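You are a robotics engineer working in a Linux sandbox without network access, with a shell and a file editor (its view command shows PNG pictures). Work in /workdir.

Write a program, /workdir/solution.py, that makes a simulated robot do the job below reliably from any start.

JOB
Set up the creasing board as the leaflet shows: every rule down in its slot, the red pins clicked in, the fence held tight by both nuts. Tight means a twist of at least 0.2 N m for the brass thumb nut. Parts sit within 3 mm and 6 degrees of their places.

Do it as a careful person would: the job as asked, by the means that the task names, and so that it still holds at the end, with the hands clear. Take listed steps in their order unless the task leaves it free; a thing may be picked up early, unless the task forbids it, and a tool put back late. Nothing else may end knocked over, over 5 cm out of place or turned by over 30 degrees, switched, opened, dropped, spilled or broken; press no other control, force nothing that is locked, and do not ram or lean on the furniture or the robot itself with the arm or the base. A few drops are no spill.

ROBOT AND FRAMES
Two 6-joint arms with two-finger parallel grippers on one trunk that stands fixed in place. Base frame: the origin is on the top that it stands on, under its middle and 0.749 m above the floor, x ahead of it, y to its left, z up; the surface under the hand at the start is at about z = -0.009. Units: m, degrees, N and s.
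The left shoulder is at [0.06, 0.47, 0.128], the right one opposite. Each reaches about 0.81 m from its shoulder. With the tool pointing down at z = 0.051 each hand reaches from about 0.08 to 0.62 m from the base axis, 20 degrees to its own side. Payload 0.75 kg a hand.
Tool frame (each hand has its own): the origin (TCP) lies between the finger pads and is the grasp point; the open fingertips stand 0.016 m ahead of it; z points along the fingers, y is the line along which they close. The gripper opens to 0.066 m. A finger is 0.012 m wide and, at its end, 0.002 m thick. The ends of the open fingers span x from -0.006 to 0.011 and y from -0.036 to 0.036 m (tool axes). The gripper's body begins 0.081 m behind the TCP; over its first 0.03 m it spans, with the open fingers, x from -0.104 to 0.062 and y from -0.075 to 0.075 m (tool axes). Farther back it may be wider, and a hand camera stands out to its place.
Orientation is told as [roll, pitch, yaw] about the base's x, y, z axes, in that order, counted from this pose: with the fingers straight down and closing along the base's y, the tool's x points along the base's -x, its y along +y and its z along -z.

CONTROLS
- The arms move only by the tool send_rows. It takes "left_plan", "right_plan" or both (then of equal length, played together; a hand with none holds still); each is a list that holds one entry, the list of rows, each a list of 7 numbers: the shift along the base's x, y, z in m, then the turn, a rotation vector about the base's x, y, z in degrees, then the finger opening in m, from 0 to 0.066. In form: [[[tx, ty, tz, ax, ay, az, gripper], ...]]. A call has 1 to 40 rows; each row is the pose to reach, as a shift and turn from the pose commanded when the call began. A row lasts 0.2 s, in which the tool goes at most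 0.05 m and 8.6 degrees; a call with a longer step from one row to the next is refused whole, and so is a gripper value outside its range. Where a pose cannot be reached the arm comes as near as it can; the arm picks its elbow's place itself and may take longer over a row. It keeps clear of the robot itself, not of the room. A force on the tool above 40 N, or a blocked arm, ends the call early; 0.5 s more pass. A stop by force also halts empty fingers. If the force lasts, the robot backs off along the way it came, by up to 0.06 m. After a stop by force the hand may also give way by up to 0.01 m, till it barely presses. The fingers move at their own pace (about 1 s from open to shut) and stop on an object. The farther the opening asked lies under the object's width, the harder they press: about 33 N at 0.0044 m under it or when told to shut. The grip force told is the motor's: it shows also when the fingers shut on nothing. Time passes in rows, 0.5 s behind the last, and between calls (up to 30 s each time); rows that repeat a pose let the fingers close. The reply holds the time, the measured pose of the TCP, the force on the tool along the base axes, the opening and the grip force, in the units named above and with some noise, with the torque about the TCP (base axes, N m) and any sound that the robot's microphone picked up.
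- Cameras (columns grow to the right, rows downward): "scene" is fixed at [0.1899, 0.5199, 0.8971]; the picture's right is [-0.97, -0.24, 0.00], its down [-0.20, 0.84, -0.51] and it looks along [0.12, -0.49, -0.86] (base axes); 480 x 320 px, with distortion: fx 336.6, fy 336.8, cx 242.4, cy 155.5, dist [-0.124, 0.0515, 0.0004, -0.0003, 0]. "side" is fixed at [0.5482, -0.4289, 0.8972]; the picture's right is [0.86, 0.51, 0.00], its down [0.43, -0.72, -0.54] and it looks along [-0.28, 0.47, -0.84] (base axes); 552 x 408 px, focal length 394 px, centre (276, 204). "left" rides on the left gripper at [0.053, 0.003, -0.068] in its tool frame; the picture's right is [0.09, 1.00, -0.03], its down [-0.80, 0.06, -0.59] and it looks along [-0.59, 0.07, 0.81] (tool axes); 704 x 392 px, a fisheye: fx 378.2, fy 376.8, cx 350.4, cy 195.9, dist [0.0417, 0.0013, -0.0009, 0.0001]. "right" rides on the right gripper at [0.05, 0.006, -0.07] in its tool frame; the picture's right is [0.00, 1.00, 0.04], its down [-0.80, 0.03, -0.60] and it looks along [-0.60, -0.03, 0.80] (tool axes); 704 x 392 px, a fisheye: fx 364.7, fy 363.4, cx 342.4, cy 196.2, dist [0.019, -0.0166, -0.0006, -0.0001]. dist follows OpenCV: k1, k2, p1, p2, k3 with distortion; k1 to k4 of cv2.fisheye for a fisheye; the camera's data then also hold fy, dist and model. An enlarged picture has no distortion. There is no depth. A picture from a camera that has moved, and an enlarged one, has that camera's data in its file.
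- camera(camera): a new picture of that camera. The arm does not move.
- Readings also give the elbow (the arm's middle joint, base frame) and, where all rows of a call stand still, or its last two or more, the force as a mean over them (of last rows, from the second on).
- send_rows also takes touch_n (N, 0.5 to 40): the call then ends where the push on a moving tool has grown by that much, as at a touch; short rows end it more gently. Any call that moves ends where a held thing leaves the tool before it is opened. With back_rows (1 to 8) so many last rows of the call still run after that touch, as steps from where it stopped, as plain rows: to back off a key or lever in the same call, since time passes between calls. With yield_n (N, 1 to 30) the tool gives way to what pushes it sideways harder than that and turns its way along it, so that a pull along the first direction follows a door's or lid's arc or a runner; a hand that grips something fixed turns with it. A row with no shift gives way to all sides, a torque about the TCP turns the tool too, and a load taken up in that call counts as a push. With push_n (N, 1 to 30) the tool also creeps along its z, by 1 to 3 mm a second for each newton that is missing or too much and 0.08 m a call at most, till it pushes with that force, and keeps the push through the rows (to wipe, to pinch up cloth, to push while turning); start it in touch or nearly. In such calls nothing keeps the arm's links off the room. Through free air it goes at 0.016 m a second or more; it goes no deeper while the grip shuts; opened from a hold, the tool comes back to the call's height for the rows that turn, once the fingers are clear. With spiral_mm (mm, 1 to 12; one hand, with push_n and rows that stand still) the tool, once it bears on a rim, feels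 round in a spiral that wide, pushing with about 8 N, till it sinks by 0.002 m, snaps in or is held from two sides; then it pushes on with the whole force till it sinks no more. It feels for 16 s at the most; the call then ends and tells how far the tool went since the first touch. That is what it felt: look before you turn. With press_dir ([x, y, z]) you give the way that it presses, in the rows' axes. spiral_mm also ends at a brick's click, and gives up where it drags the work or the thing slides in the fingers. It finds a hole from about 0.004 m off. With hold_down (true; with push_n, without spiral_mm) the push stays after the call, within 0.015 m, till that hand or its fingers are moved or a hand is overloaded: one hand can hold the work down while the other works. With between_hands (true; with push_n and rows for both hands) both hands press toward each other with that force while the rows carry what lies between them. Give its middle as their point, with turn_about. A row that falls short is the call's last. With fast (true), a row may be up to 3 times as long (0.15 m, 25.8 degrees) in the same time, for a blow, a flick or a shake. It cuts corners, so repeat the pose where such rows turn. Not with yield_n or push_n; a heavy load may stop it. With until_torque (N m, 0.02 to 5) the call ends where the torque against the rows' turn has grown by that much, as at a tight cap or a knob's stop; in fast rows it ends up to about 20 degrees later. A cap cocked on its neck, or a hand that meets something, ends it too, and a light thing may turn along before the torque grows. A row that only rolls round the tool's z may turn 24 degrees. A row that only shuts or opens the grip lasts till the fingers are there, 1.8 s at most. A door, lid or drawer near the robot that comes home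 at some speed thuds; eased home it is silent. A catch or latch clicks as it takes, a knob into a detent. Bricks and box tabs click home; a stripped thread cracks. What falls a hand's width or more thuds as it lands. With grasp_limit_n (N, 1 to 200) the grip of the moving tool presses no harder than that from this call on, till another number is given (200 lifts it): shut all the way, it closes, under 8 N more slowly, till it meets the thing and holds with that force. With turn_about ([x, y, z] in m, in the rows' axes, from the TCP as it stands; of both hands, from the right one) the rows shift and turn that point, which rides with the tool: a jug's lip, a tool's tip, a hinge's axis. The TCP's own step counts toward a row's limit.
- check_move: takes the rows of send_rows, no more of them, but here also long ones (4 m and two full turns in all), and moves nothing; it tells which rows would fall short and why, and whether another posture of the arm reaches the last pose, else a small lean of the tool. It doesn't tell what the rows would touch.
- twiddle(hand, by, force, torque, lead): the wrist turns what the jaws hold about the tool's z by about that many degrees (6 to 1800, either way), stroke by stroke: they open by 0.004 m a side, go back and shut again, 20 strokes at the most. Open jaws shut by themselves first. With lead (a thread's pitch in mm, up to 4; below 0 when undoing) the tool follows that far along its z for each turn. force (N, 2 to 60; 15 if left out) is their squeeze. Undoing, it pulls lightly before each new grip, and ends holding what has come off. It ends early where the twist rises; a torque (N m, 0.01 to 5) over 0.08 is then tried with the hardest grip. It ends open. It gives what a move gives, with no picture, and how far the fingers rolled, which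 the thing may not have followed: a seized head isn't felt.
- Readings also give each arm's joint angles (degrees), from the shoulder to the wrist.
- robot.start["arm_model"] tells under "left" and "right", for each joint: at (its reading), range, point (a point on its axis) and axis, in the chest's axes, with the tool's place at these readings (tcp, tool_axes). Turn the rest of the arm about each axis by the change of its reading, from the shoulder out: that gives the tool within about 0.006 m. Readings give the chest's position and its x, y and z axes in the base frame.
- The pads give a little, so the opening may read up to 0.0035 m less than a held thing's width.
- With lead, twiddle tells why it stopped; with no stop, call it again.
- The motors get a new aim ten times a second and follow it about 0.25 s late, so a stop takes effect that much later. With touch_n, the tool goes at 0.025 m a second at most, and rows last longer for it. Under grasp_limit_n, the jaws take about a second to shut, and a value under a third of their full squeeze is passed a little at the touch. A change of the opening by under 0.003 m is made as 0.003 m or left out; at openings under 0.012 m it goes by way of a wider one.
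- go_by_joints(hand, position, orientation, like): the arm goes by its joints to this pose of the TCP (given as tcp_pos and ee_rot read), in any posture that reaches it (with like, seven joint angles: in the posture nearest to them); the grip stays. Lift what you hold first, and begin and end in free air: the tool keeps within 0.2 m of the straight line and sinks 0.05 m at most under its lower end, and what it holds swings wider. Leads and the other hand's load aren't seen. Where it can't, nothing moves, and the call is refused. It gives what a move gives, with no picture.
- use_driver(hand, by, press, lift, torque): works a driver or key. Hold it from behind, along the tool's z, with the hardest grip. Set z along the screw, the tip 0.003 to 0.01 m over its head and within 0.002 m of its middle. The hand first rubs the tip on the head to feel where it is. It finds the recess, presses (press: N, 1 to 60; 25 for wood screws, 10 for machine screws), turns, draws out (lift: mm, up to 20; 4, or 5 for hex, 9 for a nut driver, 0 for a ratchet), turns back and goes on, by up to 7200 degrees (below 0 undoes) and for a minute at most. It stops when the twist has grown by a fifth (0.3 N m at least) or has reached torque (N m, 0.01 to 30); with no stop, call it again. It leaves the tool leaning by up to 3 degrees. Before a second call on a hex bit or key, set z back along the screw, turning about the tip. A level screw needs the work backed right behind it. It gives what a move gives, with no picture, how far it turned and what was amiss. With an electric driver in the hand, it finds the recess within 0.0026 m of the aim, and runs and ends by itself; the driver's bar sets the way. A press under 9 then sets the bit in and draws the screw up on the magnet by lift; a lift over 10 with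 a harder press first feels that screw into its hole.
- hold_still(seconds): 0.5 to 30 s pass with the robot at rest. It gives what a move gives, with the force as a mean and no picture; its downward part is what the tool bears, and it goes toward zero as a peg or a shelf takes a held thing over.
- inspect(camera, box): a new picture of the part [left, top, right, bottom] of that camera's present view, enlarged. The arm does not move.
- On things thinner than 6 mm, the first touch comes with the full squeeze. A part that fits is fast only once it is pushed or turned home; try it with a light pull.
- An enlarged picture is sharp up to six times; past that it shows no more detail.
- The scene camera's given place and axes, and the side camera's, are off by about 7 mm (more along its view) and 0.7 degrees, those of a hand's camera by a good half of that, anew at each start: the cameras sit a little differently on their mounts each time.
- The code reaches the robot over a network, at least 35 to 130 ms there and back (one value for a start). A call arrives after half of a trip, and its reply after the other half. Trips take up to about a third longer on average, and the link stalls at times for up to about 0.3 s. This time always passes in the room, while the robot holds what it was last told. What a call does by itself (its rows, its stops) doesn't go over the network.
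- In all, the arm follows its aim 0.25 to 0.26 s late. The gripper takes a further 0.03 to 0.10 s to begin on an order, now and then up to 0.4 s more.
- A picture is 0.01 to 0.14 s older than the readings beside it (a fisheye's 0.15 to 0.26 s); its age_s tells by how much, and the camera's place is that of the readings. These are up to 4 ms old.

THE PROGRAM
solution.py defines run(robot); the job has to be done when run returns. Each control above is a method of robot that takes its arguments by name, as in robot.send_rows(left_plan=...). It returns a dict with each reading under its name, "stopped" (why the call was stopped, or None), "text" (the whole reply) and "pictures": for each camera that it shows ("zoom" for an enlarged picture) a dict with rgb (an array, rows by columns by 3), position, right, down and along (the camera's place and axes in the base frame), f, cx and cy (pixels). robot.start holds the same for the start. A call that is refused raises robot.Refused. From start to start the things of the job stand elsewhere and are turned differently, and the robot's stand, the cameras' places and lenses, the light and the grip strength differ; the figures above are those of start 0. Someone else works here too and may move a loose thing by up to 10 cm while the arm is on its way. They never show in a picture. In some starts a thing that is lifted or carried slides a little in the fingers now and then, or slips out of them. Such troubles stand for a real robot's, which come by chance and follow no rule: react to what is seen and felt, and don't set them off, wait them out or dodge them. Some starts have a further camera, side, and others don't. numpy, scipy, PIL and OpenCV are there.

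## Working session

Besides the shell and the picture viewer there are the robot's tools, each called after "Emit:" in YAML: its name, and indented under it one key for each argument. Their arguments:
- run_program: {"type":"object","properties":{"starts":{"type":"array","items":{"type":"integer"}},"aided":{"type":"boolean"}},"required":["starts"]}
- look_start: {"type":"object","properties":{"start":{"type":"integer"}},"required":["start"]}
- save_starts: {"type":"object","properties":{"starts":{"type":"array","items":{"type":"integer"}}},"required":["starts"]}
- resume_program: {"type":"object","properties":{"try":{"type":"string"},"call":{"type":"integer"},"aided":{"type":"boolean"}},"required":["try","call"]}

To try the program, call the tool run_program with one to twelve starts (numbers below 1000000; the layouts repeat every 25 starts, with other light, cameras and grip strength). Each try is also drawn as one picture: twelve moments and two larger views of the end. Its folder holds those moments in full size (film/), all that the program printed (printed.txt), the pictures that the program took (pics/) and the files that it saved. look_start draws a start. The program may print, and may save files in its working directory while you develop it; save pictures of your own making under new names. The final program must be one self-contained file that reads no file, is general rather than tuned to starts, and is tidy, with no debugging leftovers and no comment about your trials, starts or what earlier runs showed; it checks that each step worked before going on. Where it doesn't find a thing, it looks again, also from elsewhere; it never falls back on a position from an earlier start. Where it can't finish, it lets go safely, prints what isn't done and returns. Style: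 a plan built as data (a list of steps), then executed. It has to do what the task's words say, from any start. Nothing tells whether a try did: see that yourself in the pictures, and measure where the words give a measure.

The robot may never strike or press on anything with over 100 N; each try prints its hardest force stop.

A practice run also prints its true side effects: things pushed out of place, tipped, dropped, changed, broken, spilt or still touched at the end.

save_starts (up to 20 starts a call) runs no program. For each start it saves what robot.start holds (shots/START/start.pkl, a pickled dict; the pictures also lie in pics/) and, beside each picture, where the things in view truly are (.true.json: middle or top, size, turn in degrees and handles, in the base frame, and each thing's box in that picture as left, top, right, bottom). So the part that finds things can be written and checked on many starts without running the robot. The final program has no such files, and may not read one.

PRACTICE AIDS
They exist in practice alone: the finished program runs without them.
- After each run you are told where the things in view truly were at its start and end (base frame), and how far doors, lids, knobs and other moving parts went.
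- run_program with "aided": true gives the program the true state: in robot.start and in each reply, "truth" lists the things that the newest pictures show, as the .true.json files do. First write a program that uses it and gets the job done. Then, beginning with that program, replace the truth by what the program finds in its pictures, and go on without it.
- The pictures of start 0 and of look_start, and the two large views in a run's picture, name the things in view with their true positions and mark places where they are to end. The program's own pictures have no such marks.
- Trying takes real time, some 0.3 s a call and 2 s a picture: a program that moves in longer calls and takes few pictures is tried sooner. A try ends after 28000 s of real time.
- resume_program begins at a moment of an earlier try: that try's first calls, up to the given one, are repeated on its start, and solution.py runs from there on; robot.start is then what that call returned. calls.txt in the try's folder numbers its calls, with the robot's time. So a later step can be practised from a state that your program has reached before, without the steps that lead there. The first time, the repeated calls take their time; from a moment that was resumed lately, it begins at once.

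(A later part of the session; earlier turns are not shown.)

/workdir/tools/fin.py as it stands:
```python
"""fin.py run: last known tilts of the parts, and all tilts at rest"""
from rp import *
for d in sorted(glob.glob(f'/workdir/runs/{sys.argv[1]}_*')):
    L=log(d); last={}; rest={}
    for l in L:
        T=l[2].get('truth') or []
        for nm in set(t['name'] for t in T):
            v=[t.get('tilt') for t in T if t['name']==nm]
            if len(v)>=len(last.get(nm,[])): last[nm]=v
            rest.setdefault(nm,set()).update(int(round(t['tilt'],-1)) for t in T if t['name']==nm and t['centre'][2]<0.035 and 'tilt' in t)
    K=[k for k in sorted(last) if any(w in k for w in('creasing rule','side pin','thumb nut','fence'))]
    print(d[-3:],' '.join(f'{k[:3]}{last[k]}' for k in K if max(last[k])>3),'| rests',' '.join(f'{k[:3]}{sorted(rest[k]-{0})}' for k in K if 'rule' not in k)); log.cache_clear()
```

Emit:
run_program:
  starts: [437,438,439,440,441,442,443,444,445,446,447,448]
  aided: true

```text
start 437: the program ran to its end; ended at 1839 s after 1340 calls; force stops 0; side effects: none; picture: runs/049_start437/film.png
truly, at the start (base frame, m): creasing board middle [0.28, 0.106, 0.021], turned -92.0 degrees; long creasing rule middle [0.338, 0.353, 0.018], turned 85.0 degrees; long creasing rule middle [0.304, 0.356, 0.018], turned 85.0 degrees; medium creasing rule middle [0.273, 0.388, 0.018], turned 85.0 degrees; medium creasing rule middle [0.234, 0.331, 0.018], turned 85.0 degrees; short creasing rule middle [0.265, 0.299, 0.018], turned 85.0 degrees; short creasing rule middle [0.241, 0.421, 0.018], turned 85.0 degrees; short creasing rule middle [0.206, 0.404, 0.018], turned 85.0 degrees; short creasing rule middle [0.199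, 0.324, 0.018], turned 85.0 degrees; blue fence bar middle [0.338, -0.095, 0.008], turned -8.0 degrees; red side pin middle [0.28, -0.269, 0.006], turned 36.0 degrees; brass thumb nut middle [0.157, -0.183, 0.006], turned -124.0 degrees; red side pin middle [0.432, -0.201, 0.006], turned -45.0 degrees; brass thumb nut middle [0.203, -0.259, 0.006], turned 153.0 degrees; pin holder middle [0.339, -0.18, 0.008], turned -101.0 degrees; slotted rule holder middle [0.27, 0.358, 0.007], turned -95.0 degrees
truly, at the end (base frame, m): creasing board middle [0.28, 0.106, 0.021], turned -92.0 degrees; long creasing rule middle [0.31, 0.105, 0.017], turned 88.0 degrees; long creasing rule middle [0.21, 0.108, 0.017], turned 88.0 degrees; medium creasing rule middle [0.262, 0.182, 0.017], turned 178.0 degrees; medium creasing rule middle [0.257, 0.032, 0.017], turned 179.0 degrees; short creasing rule middle [0.336, 0.18, 0.017], turned 178.0 degrees; short creasing rule middle [0.332, 0.03, 0.017], turned 179.0 degrees; short creasing rule middle [0.184, 0.034, 0.017], turned 178.0 degrees; short creasing rule middle [0.188, 0.184, 0.017], turned 178.0 degrees; blue fence bar middle [0.382, 0.103, 0.026], turned 89.0 degrees; red side pin middle [0.303, 0.221, 0.022], turned -136.0 degrees; brass thumb nut middle [0.38, 0.044, 0.042], turned -166.0 degrees; red side pin middle [0.223, 0.223, 0.022], turned -151.0 degrees; brass thumb nut middle [0.384, 0.164, 0.042], turned -151.0 degrees; pink layer cake middle [0.269, -0.41, 0.022], turned 89.0 degrees; brown cocoa cake middle [0.332, -0.411, 0.023], turned 89.0 degrees
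The creasing board is set up.

start 438: the program ran to its end; ended at 2071 s after 1438 calls; force stops 0; side effects: none; picture: runs/049_start438/film.png
truly, at the start (base frame, m): creasing board middle [0.259, 0.124, 0.014], turned 99.0 degrees; long creasing rule middle [0.388, 0.46, 0.011], turned 105.0 degrees; long creasing rule middle [0.355, 0.451, 0.011], turned 105.0 degrees; medium creasing rule middle [0.315, 0.471, 0.011], turned 105.0 degrees; medium creasing rule middle [0.298, 0.404, 0.011], turned 105.0 degrees; short creasing rule middle [0.338, 0.384, 0.011], turned 105.0 degrees; short creasing rule middle [0.274, 0.491, 0.011], turned 105.0 degrees; short creasing rule middle [0.246, 0.463, 0.011], turned 105.0 degrees; short creasing rule middle [0.267, 0.385, 0.011], turned 105.0 degrees; blue fence bar middle [0.331, -0.048, 0.001], turned 15.0 degrees; red side pin middle [0.434, -0.127, -0.001], turned 19.0 degrees; brass thumb nut middle [0.294, -0.129, -0.001], turned -151.0 degrees; red side pin middle [0.458, -0.042, -0.001], turned 111.0 degrees; brass thumb nut middle [0.226, -0.262, -0.001], turned -27.0 degrees; brown cocoa cake middle [0.406, -0.482, 0.016], turned 95.0 degrees; pink layer cake middle [0.339, -0.483, 0.015], turned 95.0 degrees
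truly, at the end (base frame, m): creasing board middle [0.259, 0.124, 0.014], turned 99.0 degrees; long creasing rule middle [0.328, 0.135, 0.01], turned 99.0 degrees; long creasing rule middle [0.23, 0.12, 0.01], turned 99.0 degrees; medium creasing rule middle [0.267, 0.201, 0.01], turned -171.0 degrees; medium creasing rule middle [0.29, 0.053, 0.01], turned -171.0 degrees; short creasing rule middle [0.341, 0.213, 0.01], turned -171.0 degrees; short creasing rule middle [0.363, 0.064, 0.01], turned -171.0 degrees; short creasing rule middle [0.218, 0.042, 0.01], turned -171.0 degrees; short creasing rule middle [0.195, 0.19, 0.01], turned -171.0 degrees; blue fence bar middle [0.158, 0.109, 0.019], turned 99.0 degrees; red side pin middle [0.257, 0.008, 0.015], turned -156.0 degrees; brass thumb nut middle [0.149, 0.168, 0.035], turned -145.0 degrees; red side pin middle [0.336, 0.02, 0.015], turned -113.0 degrees; brass thumb nut middle [0.168, 0.05, 0.035], turned -20.0 degrees; green coconut cake middle [0.27, -0.427, 0.016], turned 95.0 degrees; green coconut cake middle [0.249, -0.357, 0.016], turned 102.0 degrees
Setback: the red pin is no longer where it was
The creasing board is set up.

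start 439: the program ran to its end; ended at 2176 s after 1623 calls; force stops 0; side effects: none; picture: runs/049_start439/film.png
truly, at the start (base frame, m): 
truly, at the end (base frame, m): creasing board middle [0.303, 0.045, 0.015], turned -88.0 degrees; long creasing rule middle [0.233, 0.043, 0.011], turned 92.0 degrees; long creasing rule middle [0.333, 0.046, 0.011], turned 92.0 degrees; medium creasing rule middle [0.281, 0.12, 0.011], turned -178.0 degrees; medium creasing rule middle [0.285, -0.03, 0.011], turned -178.0 degrees; short creasing rule middle [0.207, 0.118, 0.011], turned -178.0 degrees; short creasing rule middle [0.211, -0.032, 0.011], turned 2.0 degrees; short creasing rule middle [0.359, -0.028, 0.011], turned 2.0 degrees; short creasing rule middle [0.355, 0.122, 0.011], turned -178.0 degrees; blue fence bar middle [0.405, 0.048, 0.02], turned 91.0 degrees; red side pin middle [0.32, 0.161, 0.016], turned -133.0 degrees; brass thumb nut middle [0.406, -0.012, 0.036], turned -177.0 degrees; red side pin middle [0.24, 0.159, 0.016], turned -148.0 degrees; brass thumb nut middle [0.403, 0.108, 0.036], turned -180.0 degrees; pink layer cake middle [0.293, -0.441, 0.016], turned 79.0 degrees; green coconut cake middle [0.23, -0.428, 0.018], turned 79.0 degrees
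The creasing board is set up.

start 440: the program ran to its end; ended at 2412 s after 1889 calls; force stops 0; side effects: none; picture: runs/049_start440/film.png
truly, at the start (base frame, m): creasing board middle [0.377, 0.056, 0.013], turned -97.0 degrees; long creasing rule middle [0.466, 0.347, 0.009], turned 78.0 degrees; long creasing rule middle [0.432, 0.354, 0.009], turned 78.0 degrees; medium creasing rule middle [0.405, 0.39, 0.009], turned 78.0 degrees; medium creasing rule middle [0.36, 0.338, 0.009], turned 78.0 degrees; short creasing rule middle [0.387, 0.302, 0.009], turned 78.0 degrees; short creasing rule middle [0.378, 0.426, 0.009], turned 78.0 degrees; short creasing rule middle [0.34, 0.413, 0.009], turned 78.0 degrees; short creasing rule middle [0.324, 0.335, 0.009], turned 78.0 degrees; blue fence bar middle [0.167, -0.242, 0.0], turned -123.0 degrees; red side pin middle [0.336, -0.107, -0.002], turned 108.0 degrees; brass thumb nut middle [0.302, -0.157, -0.002], turned 113.0 degrees; red side pin middle [0.484, -0.138, -0.002], turned -146.0 degrees; brass thumb nut middle [0.227, -0.128, -0.002], turned -76.0 degrees; pin holder middle [0.414, -0.241, 0.0], turned -67.0 degrees; slotted rule holder middle [0.399, 0.361, -0.001], turned -102.0 degrees
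truly, at the end (base frame, m): creasing board middle [0.374, 0.053, 0.013], turned -99.0 degrees; long creasing rule middle [0.404, 0.048, 0.008], turned 81.0 degrees; long creasing rule middle [0.305, 0.064, 0.008], turned 81.0 degrees; medium creasing rule middle [0.366, 0.13, 0.008], turned 171.0 degrees; medium creasing rule middle [0.343, -0.018, 0.008], turned -9.0 degrees; short creasing rule middle [0.293, 0.142, 0.008], turned 172.0 degrees; short creasing rule middle [0.44, 0.119, 0.008], turned -9.0 degrees; short creasing rule middle [0.416, -0.029, 0.008], turned 171.0 degrees; short creasing rule middle [0.269, -0.006, 0.008], turned 171.0 degrees; blue fence bar middle [0.475, 0.037, 0.017], turned 80.0 degrees; red side pin middle [0.412, 0.164, 0.014], turned -129.0 degrees; brass thumb nut middle [0.484, 0.097, 0.033], turned 129.0 degrees; red side pin middle [0.333, 0.176, 0.014], turned -144.0 degrees; brass thumb nut middle [0.466, -0.022, 0.033], turned -118.0 degrees; pink layer cake middle [0.271, -0.453, 0.014], turned 101.0 degrees; green coconut cake middle [0.208, -0.419, 0.015], turned 91.0 degrees
Setback: the fence is no longer where it was
The creasing board is set up.

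start 441: the program ran to its end; ended at 1999 s after 1429 calls; force stops 0; side effects: none; picture: runs/049_start441/film.png
truly, at the start (base frame, m): creasing board middle [0.282, 0.114, 0.022], turned -92.0 degrees; long creasing rule middle [0.471, 0.453, 0.018], turned 109.0 degrees; long creasing rule middle [0.439, 0.442, 0.018], turned 109.0 degrees; medium creasing rule middle [0.397, 0.459, 0.018], turned 109.0 degrees; medium creasing rule middle [0.385, 0.391, 0.018], turned 109.0 degrees; short creasing rule middle [0.427, 0.374, 0.018], turned 109.0 degrees; short creasing rule middle [0.355, 0.476, 0.018], turned 109.0 degrees; short creasing rule middle [0.33, 0.446, 0.018], turned 109.0 degrees; short creasing rule middle [0.356, 0.37, 0.018], turned 109.0 degrees; blue fence bar middle [0.468, -0.192, 0.008], turned 92.0 degrees; red side pin middle [0.356, -0.21, 0.006], turned -155.0 degrees; brass thumb nut middle [0.209, -0.111, 0.006], turned 84.0 degrees; red side pin middle [0.371, -0.099, 0.006], turned 131.0 degrees; brass thumb nut middle [0.065, -0.104, 0.006], turned -75.0 degrees; pin holder middle [0.325, -0.146, 0.008], turned -67.0 degrees; slotted rule holder middle [0.407, 0.43, 0.007], turned -71.0 degrees
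truly, at the end (base frame, m): creasing board middle [0.282, 0.114, 0.022], turned -92.0 degrees; long creasing rule middle [0.312, 0.113, 0.017], turned 88.0 degrees; long creasing rule middle [0.212, 0.116, 0.017], turned 89.0 degrees; medium creasing rule middle [0.264, 0.19, 0.017], turned 178.0 degrees; medium creasing rule middle [0.259, 0.04, 0.017], turned 178.0 degrees; short creasing rule middle [0.338, 0.188, 0.017], turned 179.0 degrees; short creasing rule middle [0.334, 0.038, 0.017], turned 179.0 degrees; short creasing rule middle [0.185, 0.042, 0.017], turned 178.0 degrees; short creasing rule middle [0.19, 0.192, 0.017], turned 178.0 degrees; blue fence bar middle [0.383, 0.111, 0.026], turned 88.0 degrees; red side pin middle [0.305, 0.229, 0.022], turned -147.0 degrees; brass thumb nut middle [0.382, 0.052, 0.042], turned 89.0 degrees; red side pin middle [0.225, 0.231, 0.022], turned 105.0 degrees; brass thumb nut middle [0.385, 0.171, 0.042], turned 87.0 degrees; pink layer cake middle [0.288, -0.384, 0.022], turned 89.0 degrees; pink layer cake middle [0.288, -0.447, 0.022], turned 89.0 degrees
Setback: the fingers do not get down beside the red pin
The creasing board is set up.

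start 442: the program ran to its end; ended at 2185 s after 1688 calls; force stops 0; side effects: none; picture: runs/049_start442/film.png
truly, at the start (base frame, m): creasing board middle [0.324, 0.153, 0.014], turned 93.0 degrees; long creasing rule middle [0.431, 0.417, 0.01], turned 74.0 degrees; long creasing rule middle [0.398, 0.426, 0.01], turned 74.0 degrees; medium creasing rule middle [0.374, 0.464, 0.01], turned 74.0 degrees; medium creasing rule middle [0.324, 0.416, 0.01], turned 74.0 degrees; short creasing rule middle [0.349, 0.378, 0.01], turned 74.0 degrees; short creasing rule middle [0.349, 0.502, 0.01], turned 74.0 degrees; short creasing rule middle [0.311, 0.492, 0.01], turned 74.0 degrees; short creasing rule middle [0.289, 0.415, 0.01], turned 74.0 degrees; blue fence bar middle [0.327, -0.035, 0.0], turned 12.0 degrees; red side pin middle [0.323, -0.136, -0.002], turned 175.0 degrees; brass thumb nut middle [0.203, -0.092, -0.002], turned 34.0 degrees; red side pin middle [0.454, -0.106, -0.002], turned -127.0 degrees; brass thumb nut middle [0.223, -0.213, -0.002], turned 108.0 degrees; pin holder middle [0.31, -0.1, 0.016], turned 102.0 degrees; slotted rule holder middle [0.365, 0.436, -0.001], turned -106.0 degrees
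truly, at the end (base frame, m): creasing board middle [0.324, 0.153, 0.014], turned 93.0 degrees; long creasing rule middle [0.394, 0.156, 0.009], turned -87.0 degrees; long creasing rule middle [0.294, 0.151, 0.009], turned -87.0 degrees; medium creasing rule middle [0.341, 0.228, 0.009], turned 3.0 degrees; medium creasing rule middle [0.348, 0.079, 0.009], turned 3.0 degrees; short creasing rule middle [0.415, 0.232, 0.009], turned -177.0 degrees; short creasing rule middle [0.267, 0.226, 0.009], turned 3.0 degrees; short creasing rule middle [0.421, 0.082, 0.009], turned 3.0 degrees; short creasing rule middle [0.274, 0.075, 0.009], turned 3.0 degrees; blue fence bar middle [0.222, 0.149, 0.018], turned 92.0 degrees; brass thumb nut middle [0.225, 0.088, 0.034], turned 33.0 degrees; red side pin middle [0.309, 0.037, 0.014], turned -160.0 degrees; brass thumb nut middle [0.22, 0.208, 0.034], turned -120.0 degrees; pink layer cake middle [0.278, -0.407, 0.014], turned 102.0 degrees; green coconut cake middle [0.224, -0.39, 0.016], turned 90.0 degrees; pink layer cake middle [0.288, -0.451, 0.014], turned 90.0 degrees
Setback: the left arm: stopped in row 4 (left hand): the held thing left the tool; the commanded pose is now the measured one
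Setback: the left arm: stopped in row 11 (left hand): the held thing left the tool; the commanded pose is now the measured one
The creasing board is set up.

start 443: the program ran to its end; ended at 1877 s after 1424 calls; force stops 0; side effects: none; picture: runs/049_start443/film.png
truly, at the start (base frame, m): creasing board middle [0.306, 0.086, 0.014], turned -92.0 degrees; long creasing rule middle [0.39, 0.372, 0.011], turned 85.0 degrees; long creasing rule middle [0.356, 0.375, 0.011], turned 85.0 degrees; medium creasing rule middle [0.325, 0.408, 0.011], turned 85.0 degrees; medium creasing rule middle [0.285, 0.351, 0.011], turned -95.0 degrees; short creasing rule middle [0.317, 0.318, 0.011], turned 85.0 degrees; short creasing rule middle [0.294, 0.441, 0.011], turned 85.0 degrees; short creasing rule middle [0.258, 0.424, 0.011], turned 85.0 degrees; short creasing rule middle [0.251, 0.344, 0.011], turned 85.0 degrees; blue fence bar middle [0.31, -0.108, 0.001], turned -177.0 degrees; red side pin middle [0.306, -0.257, -0.001], turned 26.0 degrees; brass thumb nut middle [0.12, -0.183, -0.001], turned -169.0 degrees; red side pin middle [0.523, -0.193, -0.001], turned -105.0 degrees; brass thumb nut middle [0.187, -0.254, -0.001], turned 29.0 degrees; pin holder middle [0.413, -0.202, 0.001], turned -99.0 degrees; creasing board leaflet middle [0.575, 0.09, 0.124], turned -83.0 degrees
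truly, at the end (base frame, m): creasing board middle [0.306, 0.086, 0.014], turned -92.0 degrees; long creasing rule middle [0.336, 0.085, 0.01], turned 88.0 degrees; long creasing rule middle [0.236, 0.089, 0.01], turned 88.0 degrees; medium creasing rule middle [0.288, 0.162, 0.01], turned 178.0 degrees; medium creasing rule middle [0.283, 0.012, 0.01], turned -2.0 degrees; short creasing rule middle [0.363, 0.159, 0.01], turned 178.0 degrees; short creasing rule middle [0.214, 0.164, 0.01], turned 178.0 degrees; short creasing rule middle [0.209, 0.015, 0.01], turned 178.0 degrees; short creasing rule middle [0.357, 0.009, 0.01], turned 178.0 degrees; blue fence bar middle [0.408, 0.083, 0.019], turned -92.0 degrees; red side pin middle [0.33, 0.2, 0.015], turned -137.0 degrees; brass thumb nut middle [0.405, 0.022, 0.035], turned 149.0 degrees; red side pin middle [0.25, 0.203, 0.015], turned -121.0 degrees; brass thumb nut middle [0.41, 0.142, 0.035], turned 56.0 degrees; pink layer cake middle [0.302, -0.378, 0.015], turned 108.0 degrees; green coconut cake middle [0.236, -0.378, 0.016], turned 113.0 degrees
The creasing board is set up.

start 444: the program ran to its end; ended at 1860 s after 1372 calls; force stops 0; side effects: none; picture: runs/049_start444/film.png
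truly, at the start (base frame, m): creasing board middle [0.307, 0.121, 0.018], turned 180.0 degrees; long creasing rule middle [0.342, 0.393, 0.015], turned 77.0 degrees; long creasing rule middle [0.309, 0.401, 0.015], turned 77.0 degrees; medium creasing rule middle [0.283, 0.438, 0.015], turned 77.0 degrees; medium creasing rule middle [0.236, 0.387, 0.015], turned 77.0 degrees; short creasing rule middle [0.263, 0.35, 0.015], turned 77.0 degrees; short creasing rule middle [0.257, 0.475, 0.015], turned 77.0 degrees; short creasing rule middle [0.219, 0.463, 0.015], turned 77.0 degrees; short creasing rule middle [0.201, 0.385, 0.015], turned 77.0 degrees; blue fence bar middle [0.396, -0.044, 0.005], turned 174.0 degrees; red side pin middle [0.334, -0.221, 0.003], turned -112.0 degrees; brass thumb nut middle [0.111, -0.127, 0.003], turned 138.0 degrees; red side pin middle [0.382, -0.134, 0.019], turned 8.0 degrees; brass thumb nut middle [0.373, -0.261, 0.003], turned 70.0 degrees; brown cocoa cake middle [0.372, -0.496, 0.02], turned 91.0 degrees; yellow cherry cake middle [0.437, -0.491, 0.021], turned 91.0 degrees
truly, at the end (base frame, m): creasing board middle [0.307, 0.121, 0.018], turned 180.0 degrees; long creasing rule middle [0.308, 0.191, 0.014], turned 180.0 degrees; long creasing rule middle [0.307, 0.091, 0.014], turned 180.0 degrees; medium creasing rule middle [0.232, 0.142, 0.014], turned -90.0 degrees; medium creasing rule middle [0.382, 0.141, 0.014], turned 90.0 degrees; short creasing rule middle [0.232, 0.215, 0.014], turned 90.0 degrees; short creasing rule middle [0.382, 0.215, 0.014], turned -90.0 degrees; short creasing rule middle [0.382, 0.067, 0.014], turned -90.0 degrees; short creasing rule middle [0.232, 0.068, 0.014], turned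 90.0 degrees; blue fence bar middle [0.306, 0.019, 0.023], turned 180.0 degrees; red side pin middle [0.422, 0.181, 0.019], turned -150.0 degrees; brass thumb nut middle [0.367, 0.019, 0.039], turned 121.0 degrees; red side pin middle [0.422, 0.101, 0.019], turned 23.0 degrees; brass thumb nut middle [0.247, 0.02, 0.039], turned 30.0 degrees; pink layer cake middle [0.281, -0.377, 0.019], turned 102.0 degrees; pink layer cake middle [0.295, -0.438, 0.019], turned 102.0 degrees
Setback: the right arm: stopped in row 6 (right hand): the held thing left the tool; the commanded pose is now the measured one
The creasing board is set up.

start 445: the program ran to its end; ended at 2018 s after 1457 calls; force stops 0; side effects: none; picture: runs/049_start445/film.png
truly, at the start (base frame, m): creasing board middle [0.304, 0.059, 0.013], turned -80.0 degrees; long creasing rule middle [0.343, 0.409, 0.009], turned 126.0 degrees; long creasing rule middle [0.316, 0.389, 0.009], turned 126.0 degrees; medium creasing rule middle [0.271, 0.393, 0.009], turned 126.0 degrees; medium creasing rule middle [0.279, 0.325, 0.009], turned 126.0 degrees; short creasing rule middle [0.324, 0.321, 0.009], turned 126.0 degrees; short creasing rule middle [0.226, 0.398, 0.009], turned 126.0 degrees; short creasing rule middle [0.21, 0.361, 0.009], turned 126.0 degrees; short creasing rule middle [0.257, 0.297, 0.009], turned 126.0 degrees; blue fence bar middle [0.291, -0.121, -0.001], turned 15.0 degrees; red side pin middle [0.303, -0.163, -0.003], turned 44.0 degrees; brass thumb nut middle [0.1, -0.136, -0.003], turned -106.0 degrees; red side pin middle [0.413, -0.133, -0.003], turned 144.0 degrees; brass thumb nut middle [0.317, -0.308, -0.003], turned -90.0 degrees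; slotted rule holder middle [0.288, 0.369, -0.002], turned -54.0 degrees; pin holder middle [0.38, -0.233, -0.001], turned -45.0 degrees
truly, at the end (base frame, m): creasing board middle [0.304, 0.06, 0.013], turned -80.0 degrees; long creasing rule middle [0.333, 0.065, 0.008], turned 100.0 degrees; long creasing rule middle [0.235, 0.048, 0.008], turned 100.0 degrees; medium creasing rule middle [0.297, -0.018, 0.008], turned -170.0 degrees; medium creasing rule middle [0.272, 0.13, 0.008], turned -170.0 degrees; short creasing rule middle [0.345, 0.143, 0.008], turned -170.0 degrees; short creasing rule middle [0.223, -0.03, 0.008], turned -170.0 degrees; short creasing rule middle [0.369, -0.005, 0.008], turned 10.0 degrees; short creasing rule middle [0.198, 0.118, 0.008], turned -170.0 degrees; blue fence bar middle [0.404, 0.077, 0.017], turned 100.0 degrees; red side pin middle [0.304, 0.177, 0.013], turned -147.0 degrees; brass thumb nut middle [0.394, 0.136, 0.033], turned -172.0 degrees; red side pin middle [0.225, 0.163, 0.013], turned -156.0 degrees; brass thumb nut middle [0.414, 0.018, 0.033], turned -179.0 degrees; pink layer cake middle [0.274, -0.434, 0.013], turned 95.0 degrees; green coconut cake middle [0.211, -0.44, 0.015], turned 95.0 degrees
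The creasing board is set up.

start 446: the program ran to its end; ended at 2377 s after 1808 calls; force stops 0; side effects: none; picture: runs/049_start446/film.png
truly, at the start (base frame, m): creasing board middle [0.379, 0.076, 0.018], turned -94.0 degrees; long creasing rule middle [0.308, 0.335, 0.014], turned 85.0 degrees; long creasing rule middle [0.274, 0.338, 0.014], turned 85.0 degrees; medium creasing rule middle [0.243, 0.371, 0.014], turned 85.0 degrees; medium creasing rule middle [0.204, 0.314, 0.014], turned 85.0 degrees; short creasing rule middle [0.235, 0.282, 0.014], turned 85.0 degrees; short creasing rule middle [0.212, 0.404, 0.014], turned 85.0 degrees; blue fence bar middle [0.366, -0.109, 0.004], turned -12.0 degrees; red side pin middle [0.326, -0.156, 0.002], turned 150.0 degrees; brass thumb nut middle [0.145, -0.092, 0.002], turned -171.0 degrees; red side pin middle [0.413, -0.16, 0.002], turned 43.0 degrees; brass thumb nut middle [0.15, -0.285, 0.002], turned 0.0 degrees; pin holder middle [0.38, -0.225, 0.004], turned -94.0 degrees; slotted rule holder middle [0.24, 0.341, 0.003], turned -95.0 degrees; creasing board leaflet middle [0.652, -0.044, 0.128], turned -93.0 degrees; brown cocoa cake middle [0.353, -0.415, 0.02], turned 86.0 degrees
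truly, at the end (base frame, m): creasing board middle [0.378, 0.077, 0.018], turned -93.0 degrees; long creasing rule middle [0.308, 0.081, 0.013], turned 87.0 degrees; long creasing rule middle [0.408, 0.076, 0.013], turned 87.0 degrees; medium creasing rule middle [0.354, 0.003, 0.013], turned 177.0 degrees; medium creasing rule middle [0.362, 0.153, 0.013], turned 177.0 degrees; short creasing rule middle [0.288, 0.158, 0.013], turned 177.0 degrees; short creasing rule middle [0.28, 0.008, 0.013], turned 177.0 degrees; short creasing rule middle [0.427, -0.001, 0.013], turned -3.0 degrees; short creasing rule middle [0.435, 0.149, 0.013], turned 177.0 degrees; blue fence bar middle [0.48, 0.072, 0.022], turned 87.0 degrees; red side pin middle [0.324, 0.196, 0.018], turned -137.0 degrees; brass thumb nut middle [0.476, 0.012, 0.038], turned -98.0 degrees; red side pin middle [0.404, 0.191, 0.018], turned -76.0 degrees; brass thumb nut middle [0.483, 0.132, 0.038], turned 116.0 degrees; pink layer cake middle [0.29, -0.412, 0.018], turned 86.0 degrees; green coconut cake middle [0.226, -0.408, 0.02], turned 86.0 degrees
The creasing board is set up.

start 447: the program ran to its end; ended at 2162 s after 1711 calls; force stops 0; side effects: none; picture: runs/049_start447/film.png
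truly, at the start (base frame, m): creasing board middle [0.326, 0.101, 0.013], turned -88.0 degrees; long creasing rule middle [0.375, 0.386, 0.009], turned 110.0 degrees; long creasing rule middle [0.343, 0.375, 0.009], turned 110.0 degrees; medium creasing rule middle [0.301, 0.391, 0.009], turned 110.0 degrees; medium creasing rule middle [0.289, 0.323, 0.009], turned 110.0 degrees; short creasing rule middle [0.332, 0.307, 0.009], turned 110.0 degrees; short creasing rule middle [0.259, 0.408, 0.009], turned 110.0 degrees; short creasing rule middle [0.233, 0.377, 0.009], turned 110.0 degrees; short creasing rule middle [0.261, 0.302, 0.009], turned 110.0 degrees; blue fence bar middle [0.348, -0.127, -0.001], turned -2.0 degrees; red side pin middle [0.375, -0.248, -0.003], turned 135.0 degrees; brass thumb nut middle [0.12, -0.108, -0.003], turned -116.0 degrees; red side pin middle [0.421, -0.183, 0.013], turned -155.0 degrees; brass thumb nut middle [0.23, -0.206, -0.003], turned 28.0 degrees; pin holder middle [0.396, -0.183, -0.001], turned -90.0 degrees; slotted rule holder middle [0.311, 0.363, -0.002], turned -70.0 degrees
truly, at the end (base frame, m): creasing board middle [0.326, 0.101, 0.013], turned -88.0 degrees; long creasing rule middle [0.356, 0.103, 0.008], turned 92.0 degrees; long creasing rule middle [0.256, 0.098, 0.008], turned 92.0 degrees; medium creasing rule middle [0.309, 0.026, 0.008], turned -178.0 degrees; medium creasing rule middle [0.303, 0.175, 0.008], turned -177.0 degrees; short creasing rule middle [0.377, 0.178, 0.008], turned -177.0 degrees; short creasing rule middle [0.383, 0.028, 0.008], turned -177.0 degrees; short creasing rule middle [0.236, 0.022, 0.008], turned -178.0 degrees; short creasing rule middle [0.229,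 0.172, 0.008], turned -178.0 degrees; blue fence bar middle [0.428, 0.106, 0.017], turned -88.0 degrees; red side pin middle [0.261, 0.214, 0.013], turned -147.0 degrees; brass thumb nut middle [0.431, 0.046, 0.033], turned -117.0 degrees; red side pin middle [0.341, 0.217, 0.013], turned -119.0 degrees; brass thumb nut middle [0.426, 0.166, 0.033], turned 32.0 degrees; pink layer cake middle [0.286, -0.407, 0.013], turned 95.0 degrees; green coconut cake middle [0.223, -0.412, 0.015], turned 95.0 degrees
The creasing board is set up.

start 448: the program ran to its end; ended at 1856 s after 1008 calls; force stops 0; side effects: none; picture: runs/049_start448/film.png
truly, at the start (base frame, m): creasing board middle [0.329, 0.167, 0.022], turned -94.0 degrees; long creasing rule middle [0.389, 0.454, 0.019], turned 74.0 degrees; long creasing rule middle [0.356, 0.464, 0.019], turned 74.0 degrees; medium creasing rule middle [0.332, 0.502, 0.019], turned 74.0 degrees; medium creasing rule middle [0.283, 0.454, 0.019], turned 74.0 degrees; short creasing rule middle [0.307, 0.415, 0.019], turned 74.0 degrees; short creasing rule middle [0.307, 0.54, 0.019], turned 74.0 degrees; short creasing rule middle [0.269, 0.53, 0.019], turned 74.0 degrees; short creasing rule middle [0.247, 0.453, 0.019], turned 74.0 degrees; blue fence bar middle [0.313, -0.025, 0.009], turned 8.0 degrees; red side pin middle [0.386, -0.138, 0.007], turned 54.0 degrees; brass thumb nut middle [0.282, -0.075, 0.007], turned -139.0 degrees; red side pin middle [0.454, -0.127, 0.007], turned 168.0 degrees; brass thumb nut middle [0.195, -0.083, 0.007], turned -154.0 degrees; brown cocoa cake middle [0.37, -0.445, 0.024], turned 92.0 degrees; yellow cherry cake middle [0.435, -0.438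, 0.025], turned 92.0 degrees
truly, at the end (base frame, m): creasing board middle [0.329, 0.167, 0.022], turned -94.0 degrees; long creasing rule middle [0.389, 0.454, 0.019], turned 74.0 degrees; long creasing rule middle [0.356, 0.464, 0.019], turned 74.0 degrees; medium creasing rule middle [0.332, 0.502, 0.019], turned 74.0 degrees; medium creasing rule middle [0.283, 0.454, 0.019], turned 74.0 degrees; short creasing rule middle [0.307, 0.415, 0.019], turned 74.0 degrees; short creasing rule middle [0.307, 0.54, 0.019], turned 74.0 degrees; short creasing rule middle [0.269, 0.53, 0.019], turned 74.0 degrees; short creasing rule middle [0.247, 0.453, 0.019], turned 74.0 degrees; blue fence bar middle [0.313, -0.025, 0.009], turned 8.0 degrees; red side pin middle [0.386, -0.138, 0.007], turned 54.0 degrees; brass thumb nut middle [0.282, -0.075, 0.007], turned -139.0 degrees; red side pin middle [0.454, -0.127, 0.007], turned 168.0 degrees; brass thumb nut middle [0.195, -0.083, 0.007], turned -154.0 degrees; pink layer cake middle [0.303, -0.379, 0.023], turned 92.0 degrees; green coconut cake middle [0.237, -0.384, 0.025], turned 92.0 degrees
Setback: the right camera got too few views of the board
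Setback: the right camera got too few views of the board
Setback: the right camera got too few views of the board
Setback: the right camera got too few views of the board
Setback: the right camera got too few views of the board
Setback: the right camera got too few views of the board
Setback: the right camera got too few views of the board
Setback: the right camera got too few views of the board
Setback: the right camera got too few views of the board
Setback: the right camera got too few views of the board
Setback: the right camera got too few views of the board
Setback: the right camera got too few views of the board
Setback: the right camera got too few views of the board
Setback: the right camera got too few views of the board
Setback: the right camera got too few views of the board
Setback: the right camera got too few views of the board
Not done: the long rules down in their slots; the medium rules down in their slots; the short rules down in their slots; the red pins clicked in; the fence on its studs; both thumb nuts tight
```

```bash
cd /workdir; head -45 runs/049_start448/dbg.txt | cut -c1-150; for d in runs/046_* runs/049_*; do echo -n "${d: -3}:$(awk '/STEP|TROUBLE/{exit} /view left/{l++; if($4<50||$5<0.85)lb++} /view right/{r++; if($4<50||$5<0.85)rb++} END{print l"-"lb+0"/"r"-"rb+0}' $d/dbg.txt) "; done; echo; cd tools; python3 fin.py 049
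```

```text
   5 find_board [(322, 0.95), (246, 0.8)] [320.69 170.41  18.55] -92.54 0.96
  11 stiction left [0.19 0.72 0.28 0.25 0.13 0.26]
  13 view left 277 0.92 [-3.19  3.62 -1.46 -0.65  0.32  0.11]
  15 view left 166 0.98 [-2.35  6.2  -4.22  0.03  0.31  0.16]
  17 view left 250 0.98 [ 0.2   0.55 -0.04 -0.02  0.05  0.04]
  19 view left 160 0.94 [-0.86 -0.03  0.29  0.05  0.06 -0.04]
  21 view left 241 0.96 [ 0.29  1.45 -0.28 -0.2   0.13  0.01]
  23 view left 206 0.92 [ 0.31  0.06  0.2  -0.03 -0.01  0.01]
  25 view left 189 0.90 [-0.12 -0.06 -0.21 -0.03  0.   -0.  ]
  27 view left 153 0.94 [ 0.17 -0.02  0.04  0.14 -0.13 -0.02]
  29 view left 266 0.95 [-0.17  0.09 -0.29 -0.06  0.07 -0.01]
  31 view left 184 0.87 [-0.02  0.25 -0.23 -0.04 -0.02 -0.  ]
  33 fingers left 93 0.97 [-0.05  0.08  0.77  0.15  0.05  0.66]
  35 fingers left 90 0.98 [-0.01  0.05  0.17  0.07  0.06 -0.07]
  35 errors 2.61 [-0.03  0.01 -0.   -0.14 -0.26 -0.  ] [-0.    0.43 -0.07  0.41 -0.53  1.46] [ 0.19  3.78  1.61 -0.21  0.06 -0.57] [331.38 167.64  18.
  42 stiction right [0.15 0.77 0.32 0.05 0.32 0.2 ]
  44 view right 52 0.19 [ 9.22  5.11  3.63 -3.46  0.1  -1.34]
  44 find_board [(95, 0.36), (62, 0.24)] [348.52 223.34  11.08] -5.25 2.53
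  46 view right 27 0.14 [-3.18 -5.74  5.67  0.79  1.69 -0.25]
  46 find_board [(74, 0.38), (102, 0.5)] [355.33 232.72  13.52] -5.16 1.72
  48 view right 13 0.10 [-0.76 -1.65  0.02  0.23 -1.32 -0.39]
  48 find_board [(45, 0.2), (50, 0.32)] [395.6  169.35  37.96] -96.27 5.75
  50 view right 6 0.11 [ 0.   -4.47 -0.47 -0.08 -0.13 -0.79]
  50 find_board [(29, 1.0), (24, 0.47)] [329.49 172.77  28.9 ] -94.61 1.88
  52 view right 48 1.00 [-4.68 -0.8  12.69  0.9   2.64 -1.4 ]
  52 find_board [(40, 0.62), (35, 0.45)] [336.36 160.11  24.76] -4.50 3.25
  54 view right 72 0.31 [25.77  1.39  9.88  1.34  2.32 -1.52]
  54 find_board [(162, 0.87), (79, 0.39)] [334.32 179.43  30.53] -94.80 2.72
  56 view right 77 0.96 [ 3.57 -8.68 -0.77  0.24 -0.26 -0.02]
  58 view right 66 0.89 [-0.01 -0.61 -0.63  0.12  0.04 -0.08]
  58 TROUBLE the right camera got too few views of the board
  68 find_board [(326, 0.94), (247, 0.78)] [326.62 164.38  21.53] -93.85 0.07
  74 stiction left [ 0.09  0.73  0.33  0.18  0.14 -0.04]
  76 view left 301 0.93 [-0.03 -0.39 -0.36  0.01  0.03  0.04]
  78 view left 169 0.98 [-2.62  6.65 -3.7   0.05  0.3   0.14]
  80 view left 305 0.98 [ 0.11  0.64 -0.15 -0.03  0.06  0.01]
  82 view left 227 0.92 [ 0.27 -0.39  0.34 -0.04  0.12 -0.02]
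  84 view left 266 0.96 [-0.01  0.42 -0.37 -0.06  0.09 -0.01]
  86 view left 260 0.96 [ 0.19  0.04  0.12 -0.03 -0.01  0.01]
  88 view left 236 0.91 [ 0.27  0.03  0.05 -0.01 -0.03  0.  ]
  90 view left 214 0.89 [-0.26 -0.25 -0.13 -0.13  0.02  0.  ]
  92 view left 280 0.94 [ 0.09  0.02  0.06 -0.02  0.02 -0.01]
  94 view left 222 0.85 [-0.15 -0.08 -0.01  0.03 -0.03 -0.04]
  96 fingers left 94 0.98 [0.02 0.15 0.98 0.15 0.   0.65]
  98 fingers left 91 0.99 [ 0.03  0.09  0.19  0.08  0.06 -0.05]
400:8-0/8-1 401:8-1/8-1 402:8-0/8-1 403:10-0/8-0 404:10-0/8-1 405:8-0/8-0 406:10-0/8-0 407:10-0/8-1 408:10-0/8-0 409:10-0/8-1 410:8-0/8-1 411:10-0/8-0 437:10-0/8-0 438:10-0/8-1 439:8-0/8-2 440:8-1/8-0 441:10-1/8-0 442:10-0/8-0 443:10-0/8-0 444:10-1/8-1 445:10-0/8-0 446:8-0/8-1 447:10-0/8-0 448:10-0/8-6 
437  | rests blu[] bra[] red[90]
438  | rests blu[] bra[] red[90]
439  | rests blu[] bra[] red[10, 90]
440  | rests blu[] bra[] red[90]
441  | rests blu[] bra[] red[10, 90]
442  | rests blu[] bra[90] red[90]
443  | rests blu[] bra[] red[10, 90]
444  | rests blu[] bra[] red[10, 90]
445  | rests blu[] bra[] red[10, 90]
446  | rests blu[] bra[] red[90]
447  | rests blu[] bra[] red[10, 40, 90]
448 lon[4, 4] med[4, 4] red[90, 90] sho[4, 4, 4, 4] | rests blu[] bra[] red[90]
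```

```bash
cd /workdir && wc -l src/*.py && cat src/50_calibration.py
```

```text
  144 src/10_geometry.py
  224 src/20_pictures.py
  220 src/30_arm.py
  106 src/40_board.py
  275 src/45_parts.py
  130 src/50_calibration.py
  381 src/60_bench.py
  521 src/70_handling.py
  109 src/90_plan.py
 2110 total
# ------------------------------------------------------------------------------------- calibration

ERROR_SPREAD = np.r_[mm(5, 5, 5), 0.3, 0.3, 0.3, 0.7, 0.5, 0.5, 3, 3, 3, mm(3, 3, 7), 0.5, 0.5, 0.5]
ERROR_PROBE = 0.01
FIRST_VIEWS = [(0.30, 0.12, 0), (0.26, 0.04, -60), (0.34, 0.10, -150), (0.30, 0.28, 0)]
# Hand poses counted along the way from the shoulder to the board: back, aside, height, yaw, lean, roll.
CALIBRATION_VIEWS = [(0.05, 0.00, 0.21, 0, 0, 0), (0.26, 0.10, 0.13, -20, -28, 0),
                     (0.20, -0.08, 0.24, 20, -15, 0), (0.08, 0.00, 0.24, 60, 15, 20),
                     (0.04, 0.00, 0.14, 150, 0, 0), (0.00, -0.04, 0.11, 80, 0, 0),
                     (0.03, 0.00, 0.11, 0, 0, 0), (0.08, 0.00, 0.24, -60, 15, -20),
                     (0.04, 0.00, 0.14, -150, 0, 0), (0.00, 0.04, 0.11, -80, 0, 0)]


class Calibration:
    """Least squares for the errors of the arms (stand, joint zeros, camera bracket) and the board's pose."""

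    def __init__(self, arms, board):
        self.arms = arms
        self.prior = np.r_[np.zeros(18 * len(arms)), board[:3, 3], heading(board[:3, 0])]
        self.scale = np.r_[np.tile(ERROR_SPREAD, len(arms)), 0.1, 0.1, 0.05, 20]
        self.state = self.prior.copy()
        self.sightings = []

    def board(self, state=None):
        state = self.state if state is None else state
        return flat(state[-4:-1], state[-1])

    def add(self, arm, picture, fit, fingers=False):
        floor = spread(0.1, 0.1, 0.15, 0.15) if fingers else spread(0.15, 0.15, 0.05, 0.05)
        covariance = inv(fit.information + np.diag(spread(50, 50, 20, 20) ** -2)) + np.diag(floor ** 2)
        root, seen = inv(np.linalg.cholesky(covariance)), inv(fit.pose) @ picture.pose
        own, joints = 18 * self.arms.index(arm) + np.arange(18), picture.joints

        def residual(state):
            tool = np.eye(4) if fingers else inv(arm.tool_at(joints, state[own])) @ self.board(state)
            return root @ untwist(seen @ inv(arm.bracket(state[own])) @ tool)

        self.sightings.append((residual, np.r_[own, -4:0]))
        return self.solve()

    def solve(self):
        """Updates the arms and tells how badly the worst sighting fits, in standard deviations."""
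        probes = np.diag(self.scale * ERROR_PROBE)
        for _ in range(3):
            normal, gradient, worst = np.eye(len(self.state)), (self.state - self.prior) / self.scale, 0.0
            for residual, columns in self.sightings:
                value = residual(self.state)
                slopes = np.zeros((6, len(self.state)))
                for column in columns:
                    slopes[:, column] = (residual(self.state + probes[column])
                                         - residual(self.state - probes[column])) / (2 * ERROR_PROBE)
                normal += slopes.T @ slopes
                gradient += slopes.T @ value
                worst = max(worst, norm(value))
            self.state = self.state - self.scale * np.linalg.solve(normal, gradient)
        for arm, errors in zip(self.arms, self.state[:-4].reshape(-1, 18)):
            arm.errors = errors
        return worst


def first_sight_of_board(arms):
    """Looks about for the board, and gives its pose as an arm that is not yet calibrated sees it."""
    for arm in arms:
        for x, y, yaw in FIRST_VIEWS:
            arm.move(hand([x, y * arm.mirror, 0.28], yaw * arm.mirror))
            guess = match_wooden(arm.look(), BOARD_HEIGHT, BOARD_HALF, SLOTS)
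            fit = find_board(arm.look(guess[:3, 3], 0.21), BOARD_HEIGHT)
            if fit:
                arm.park()
                return fit.pose
        arm.park()
    raise Trouble("the cameras do not find the board")


def calibration_poses(arm, board):
    bearing = board[:3, 3] - arm.chain.shoulder
    over = flat(arm.chain.shoulder * [1, 1, 0], heading(bearing)) @ shift(min(norm(bearing[:2]) - 0.03, 0.52) * X)
    side = arm.mirror
    for back, aside, height, yaw, lean, roll in CALIBRATION_VIEWS:
        position = apply(over, [-back, aside * side, board[2, 3] + height])
        position[0] = np.clip(position[0], 0.21, 0.36)
        pose = hand(position, heading(bearing) + yaw * side, lean, roll * side)
        if arm.reaches(pose):
            yield pose


def sight_board(calibration, arm):
    """Adds the board, as it is seen from all round, to the calibration."""
    known = len(calibration.sightings)
    for pose in calibration_poses(arm, calibration.board()):
        arm.move(pose)
        board = calibration.board()
        picture = arm.look(board[:3, 3], 0.19)
        fit = fit_edges([picture], woodiness, board_edges, board, spread(15, 15, 3, 3), (16, 10, 5, 3, 2.5))
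        dbg('view', arm.side, fit.matched, fit.support, six(untwist(inv(calibration.board()) @ fit.pose)))
        if fit.support < 0.85 or fit.matched < 50:
            fit = find_board(picture, board[2, 3])
        if fit and calibration.add(arm, picture, fit) > 9:
            raise Trouble("the views of the board do not agree")
    if len(calibration.sightings) < known + 5:
        raise Trouble(f"the {arm.side} camera got too few views of the board")


def sight_fingers(calibration, arm):
    """Adds the fingers, as the hand's own camera sees them, to the calibration."""
    for opening in (0.03, OPEN):
        arm.grip(opening)
        picture = arm.look(arm.pose[:3, 3], 0.06)
        picture.hidden[:] = 0
        fit = fit_edges([picture], brightness, lambda eye: finger_edges(arm.width), picture.pose @ inv(arm.bracket()),
                        spread(2, 2, 1, 1), (12, 8, 4, 2.5))
        dbg('fingers', arm.side, fit.matched, fit.support, six(untwist(arm.bracket() @ inv(picture.pose) @ fit.pose)))
        if fit.support > 0.6:
            calibration.add(arm, picture, fit, fingers=True)
    arm.finger_margin = 3


def calibrate(arms):
    """Calibrates both arms and gives the board's pose."""
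    calibration = Calibration(arms, first_sight_of_board(arms))
    for arm in arms:
        arm.move(hand([0.30, 0.12 * arm.mirror, 0.28], 0))
        arm.measure_stiction()
        sight_board(calibration, arm)
        sight_fingers(calibration, arm)
        dbg('errors', calibration.solve(), six(arm.errors[:6]), arm.errors[6:12], six(arm.errors[12:]), calibration.state[-4:] * [1000, 1000, 1000, 1])
        arm.move(lifted(arm.pose, 0.08))
        arm.park()
    note(errors=[a.errors for a in arms], board=calibration.board(), mounts=[a.mount for a in arms])
    return calibration.board()
```

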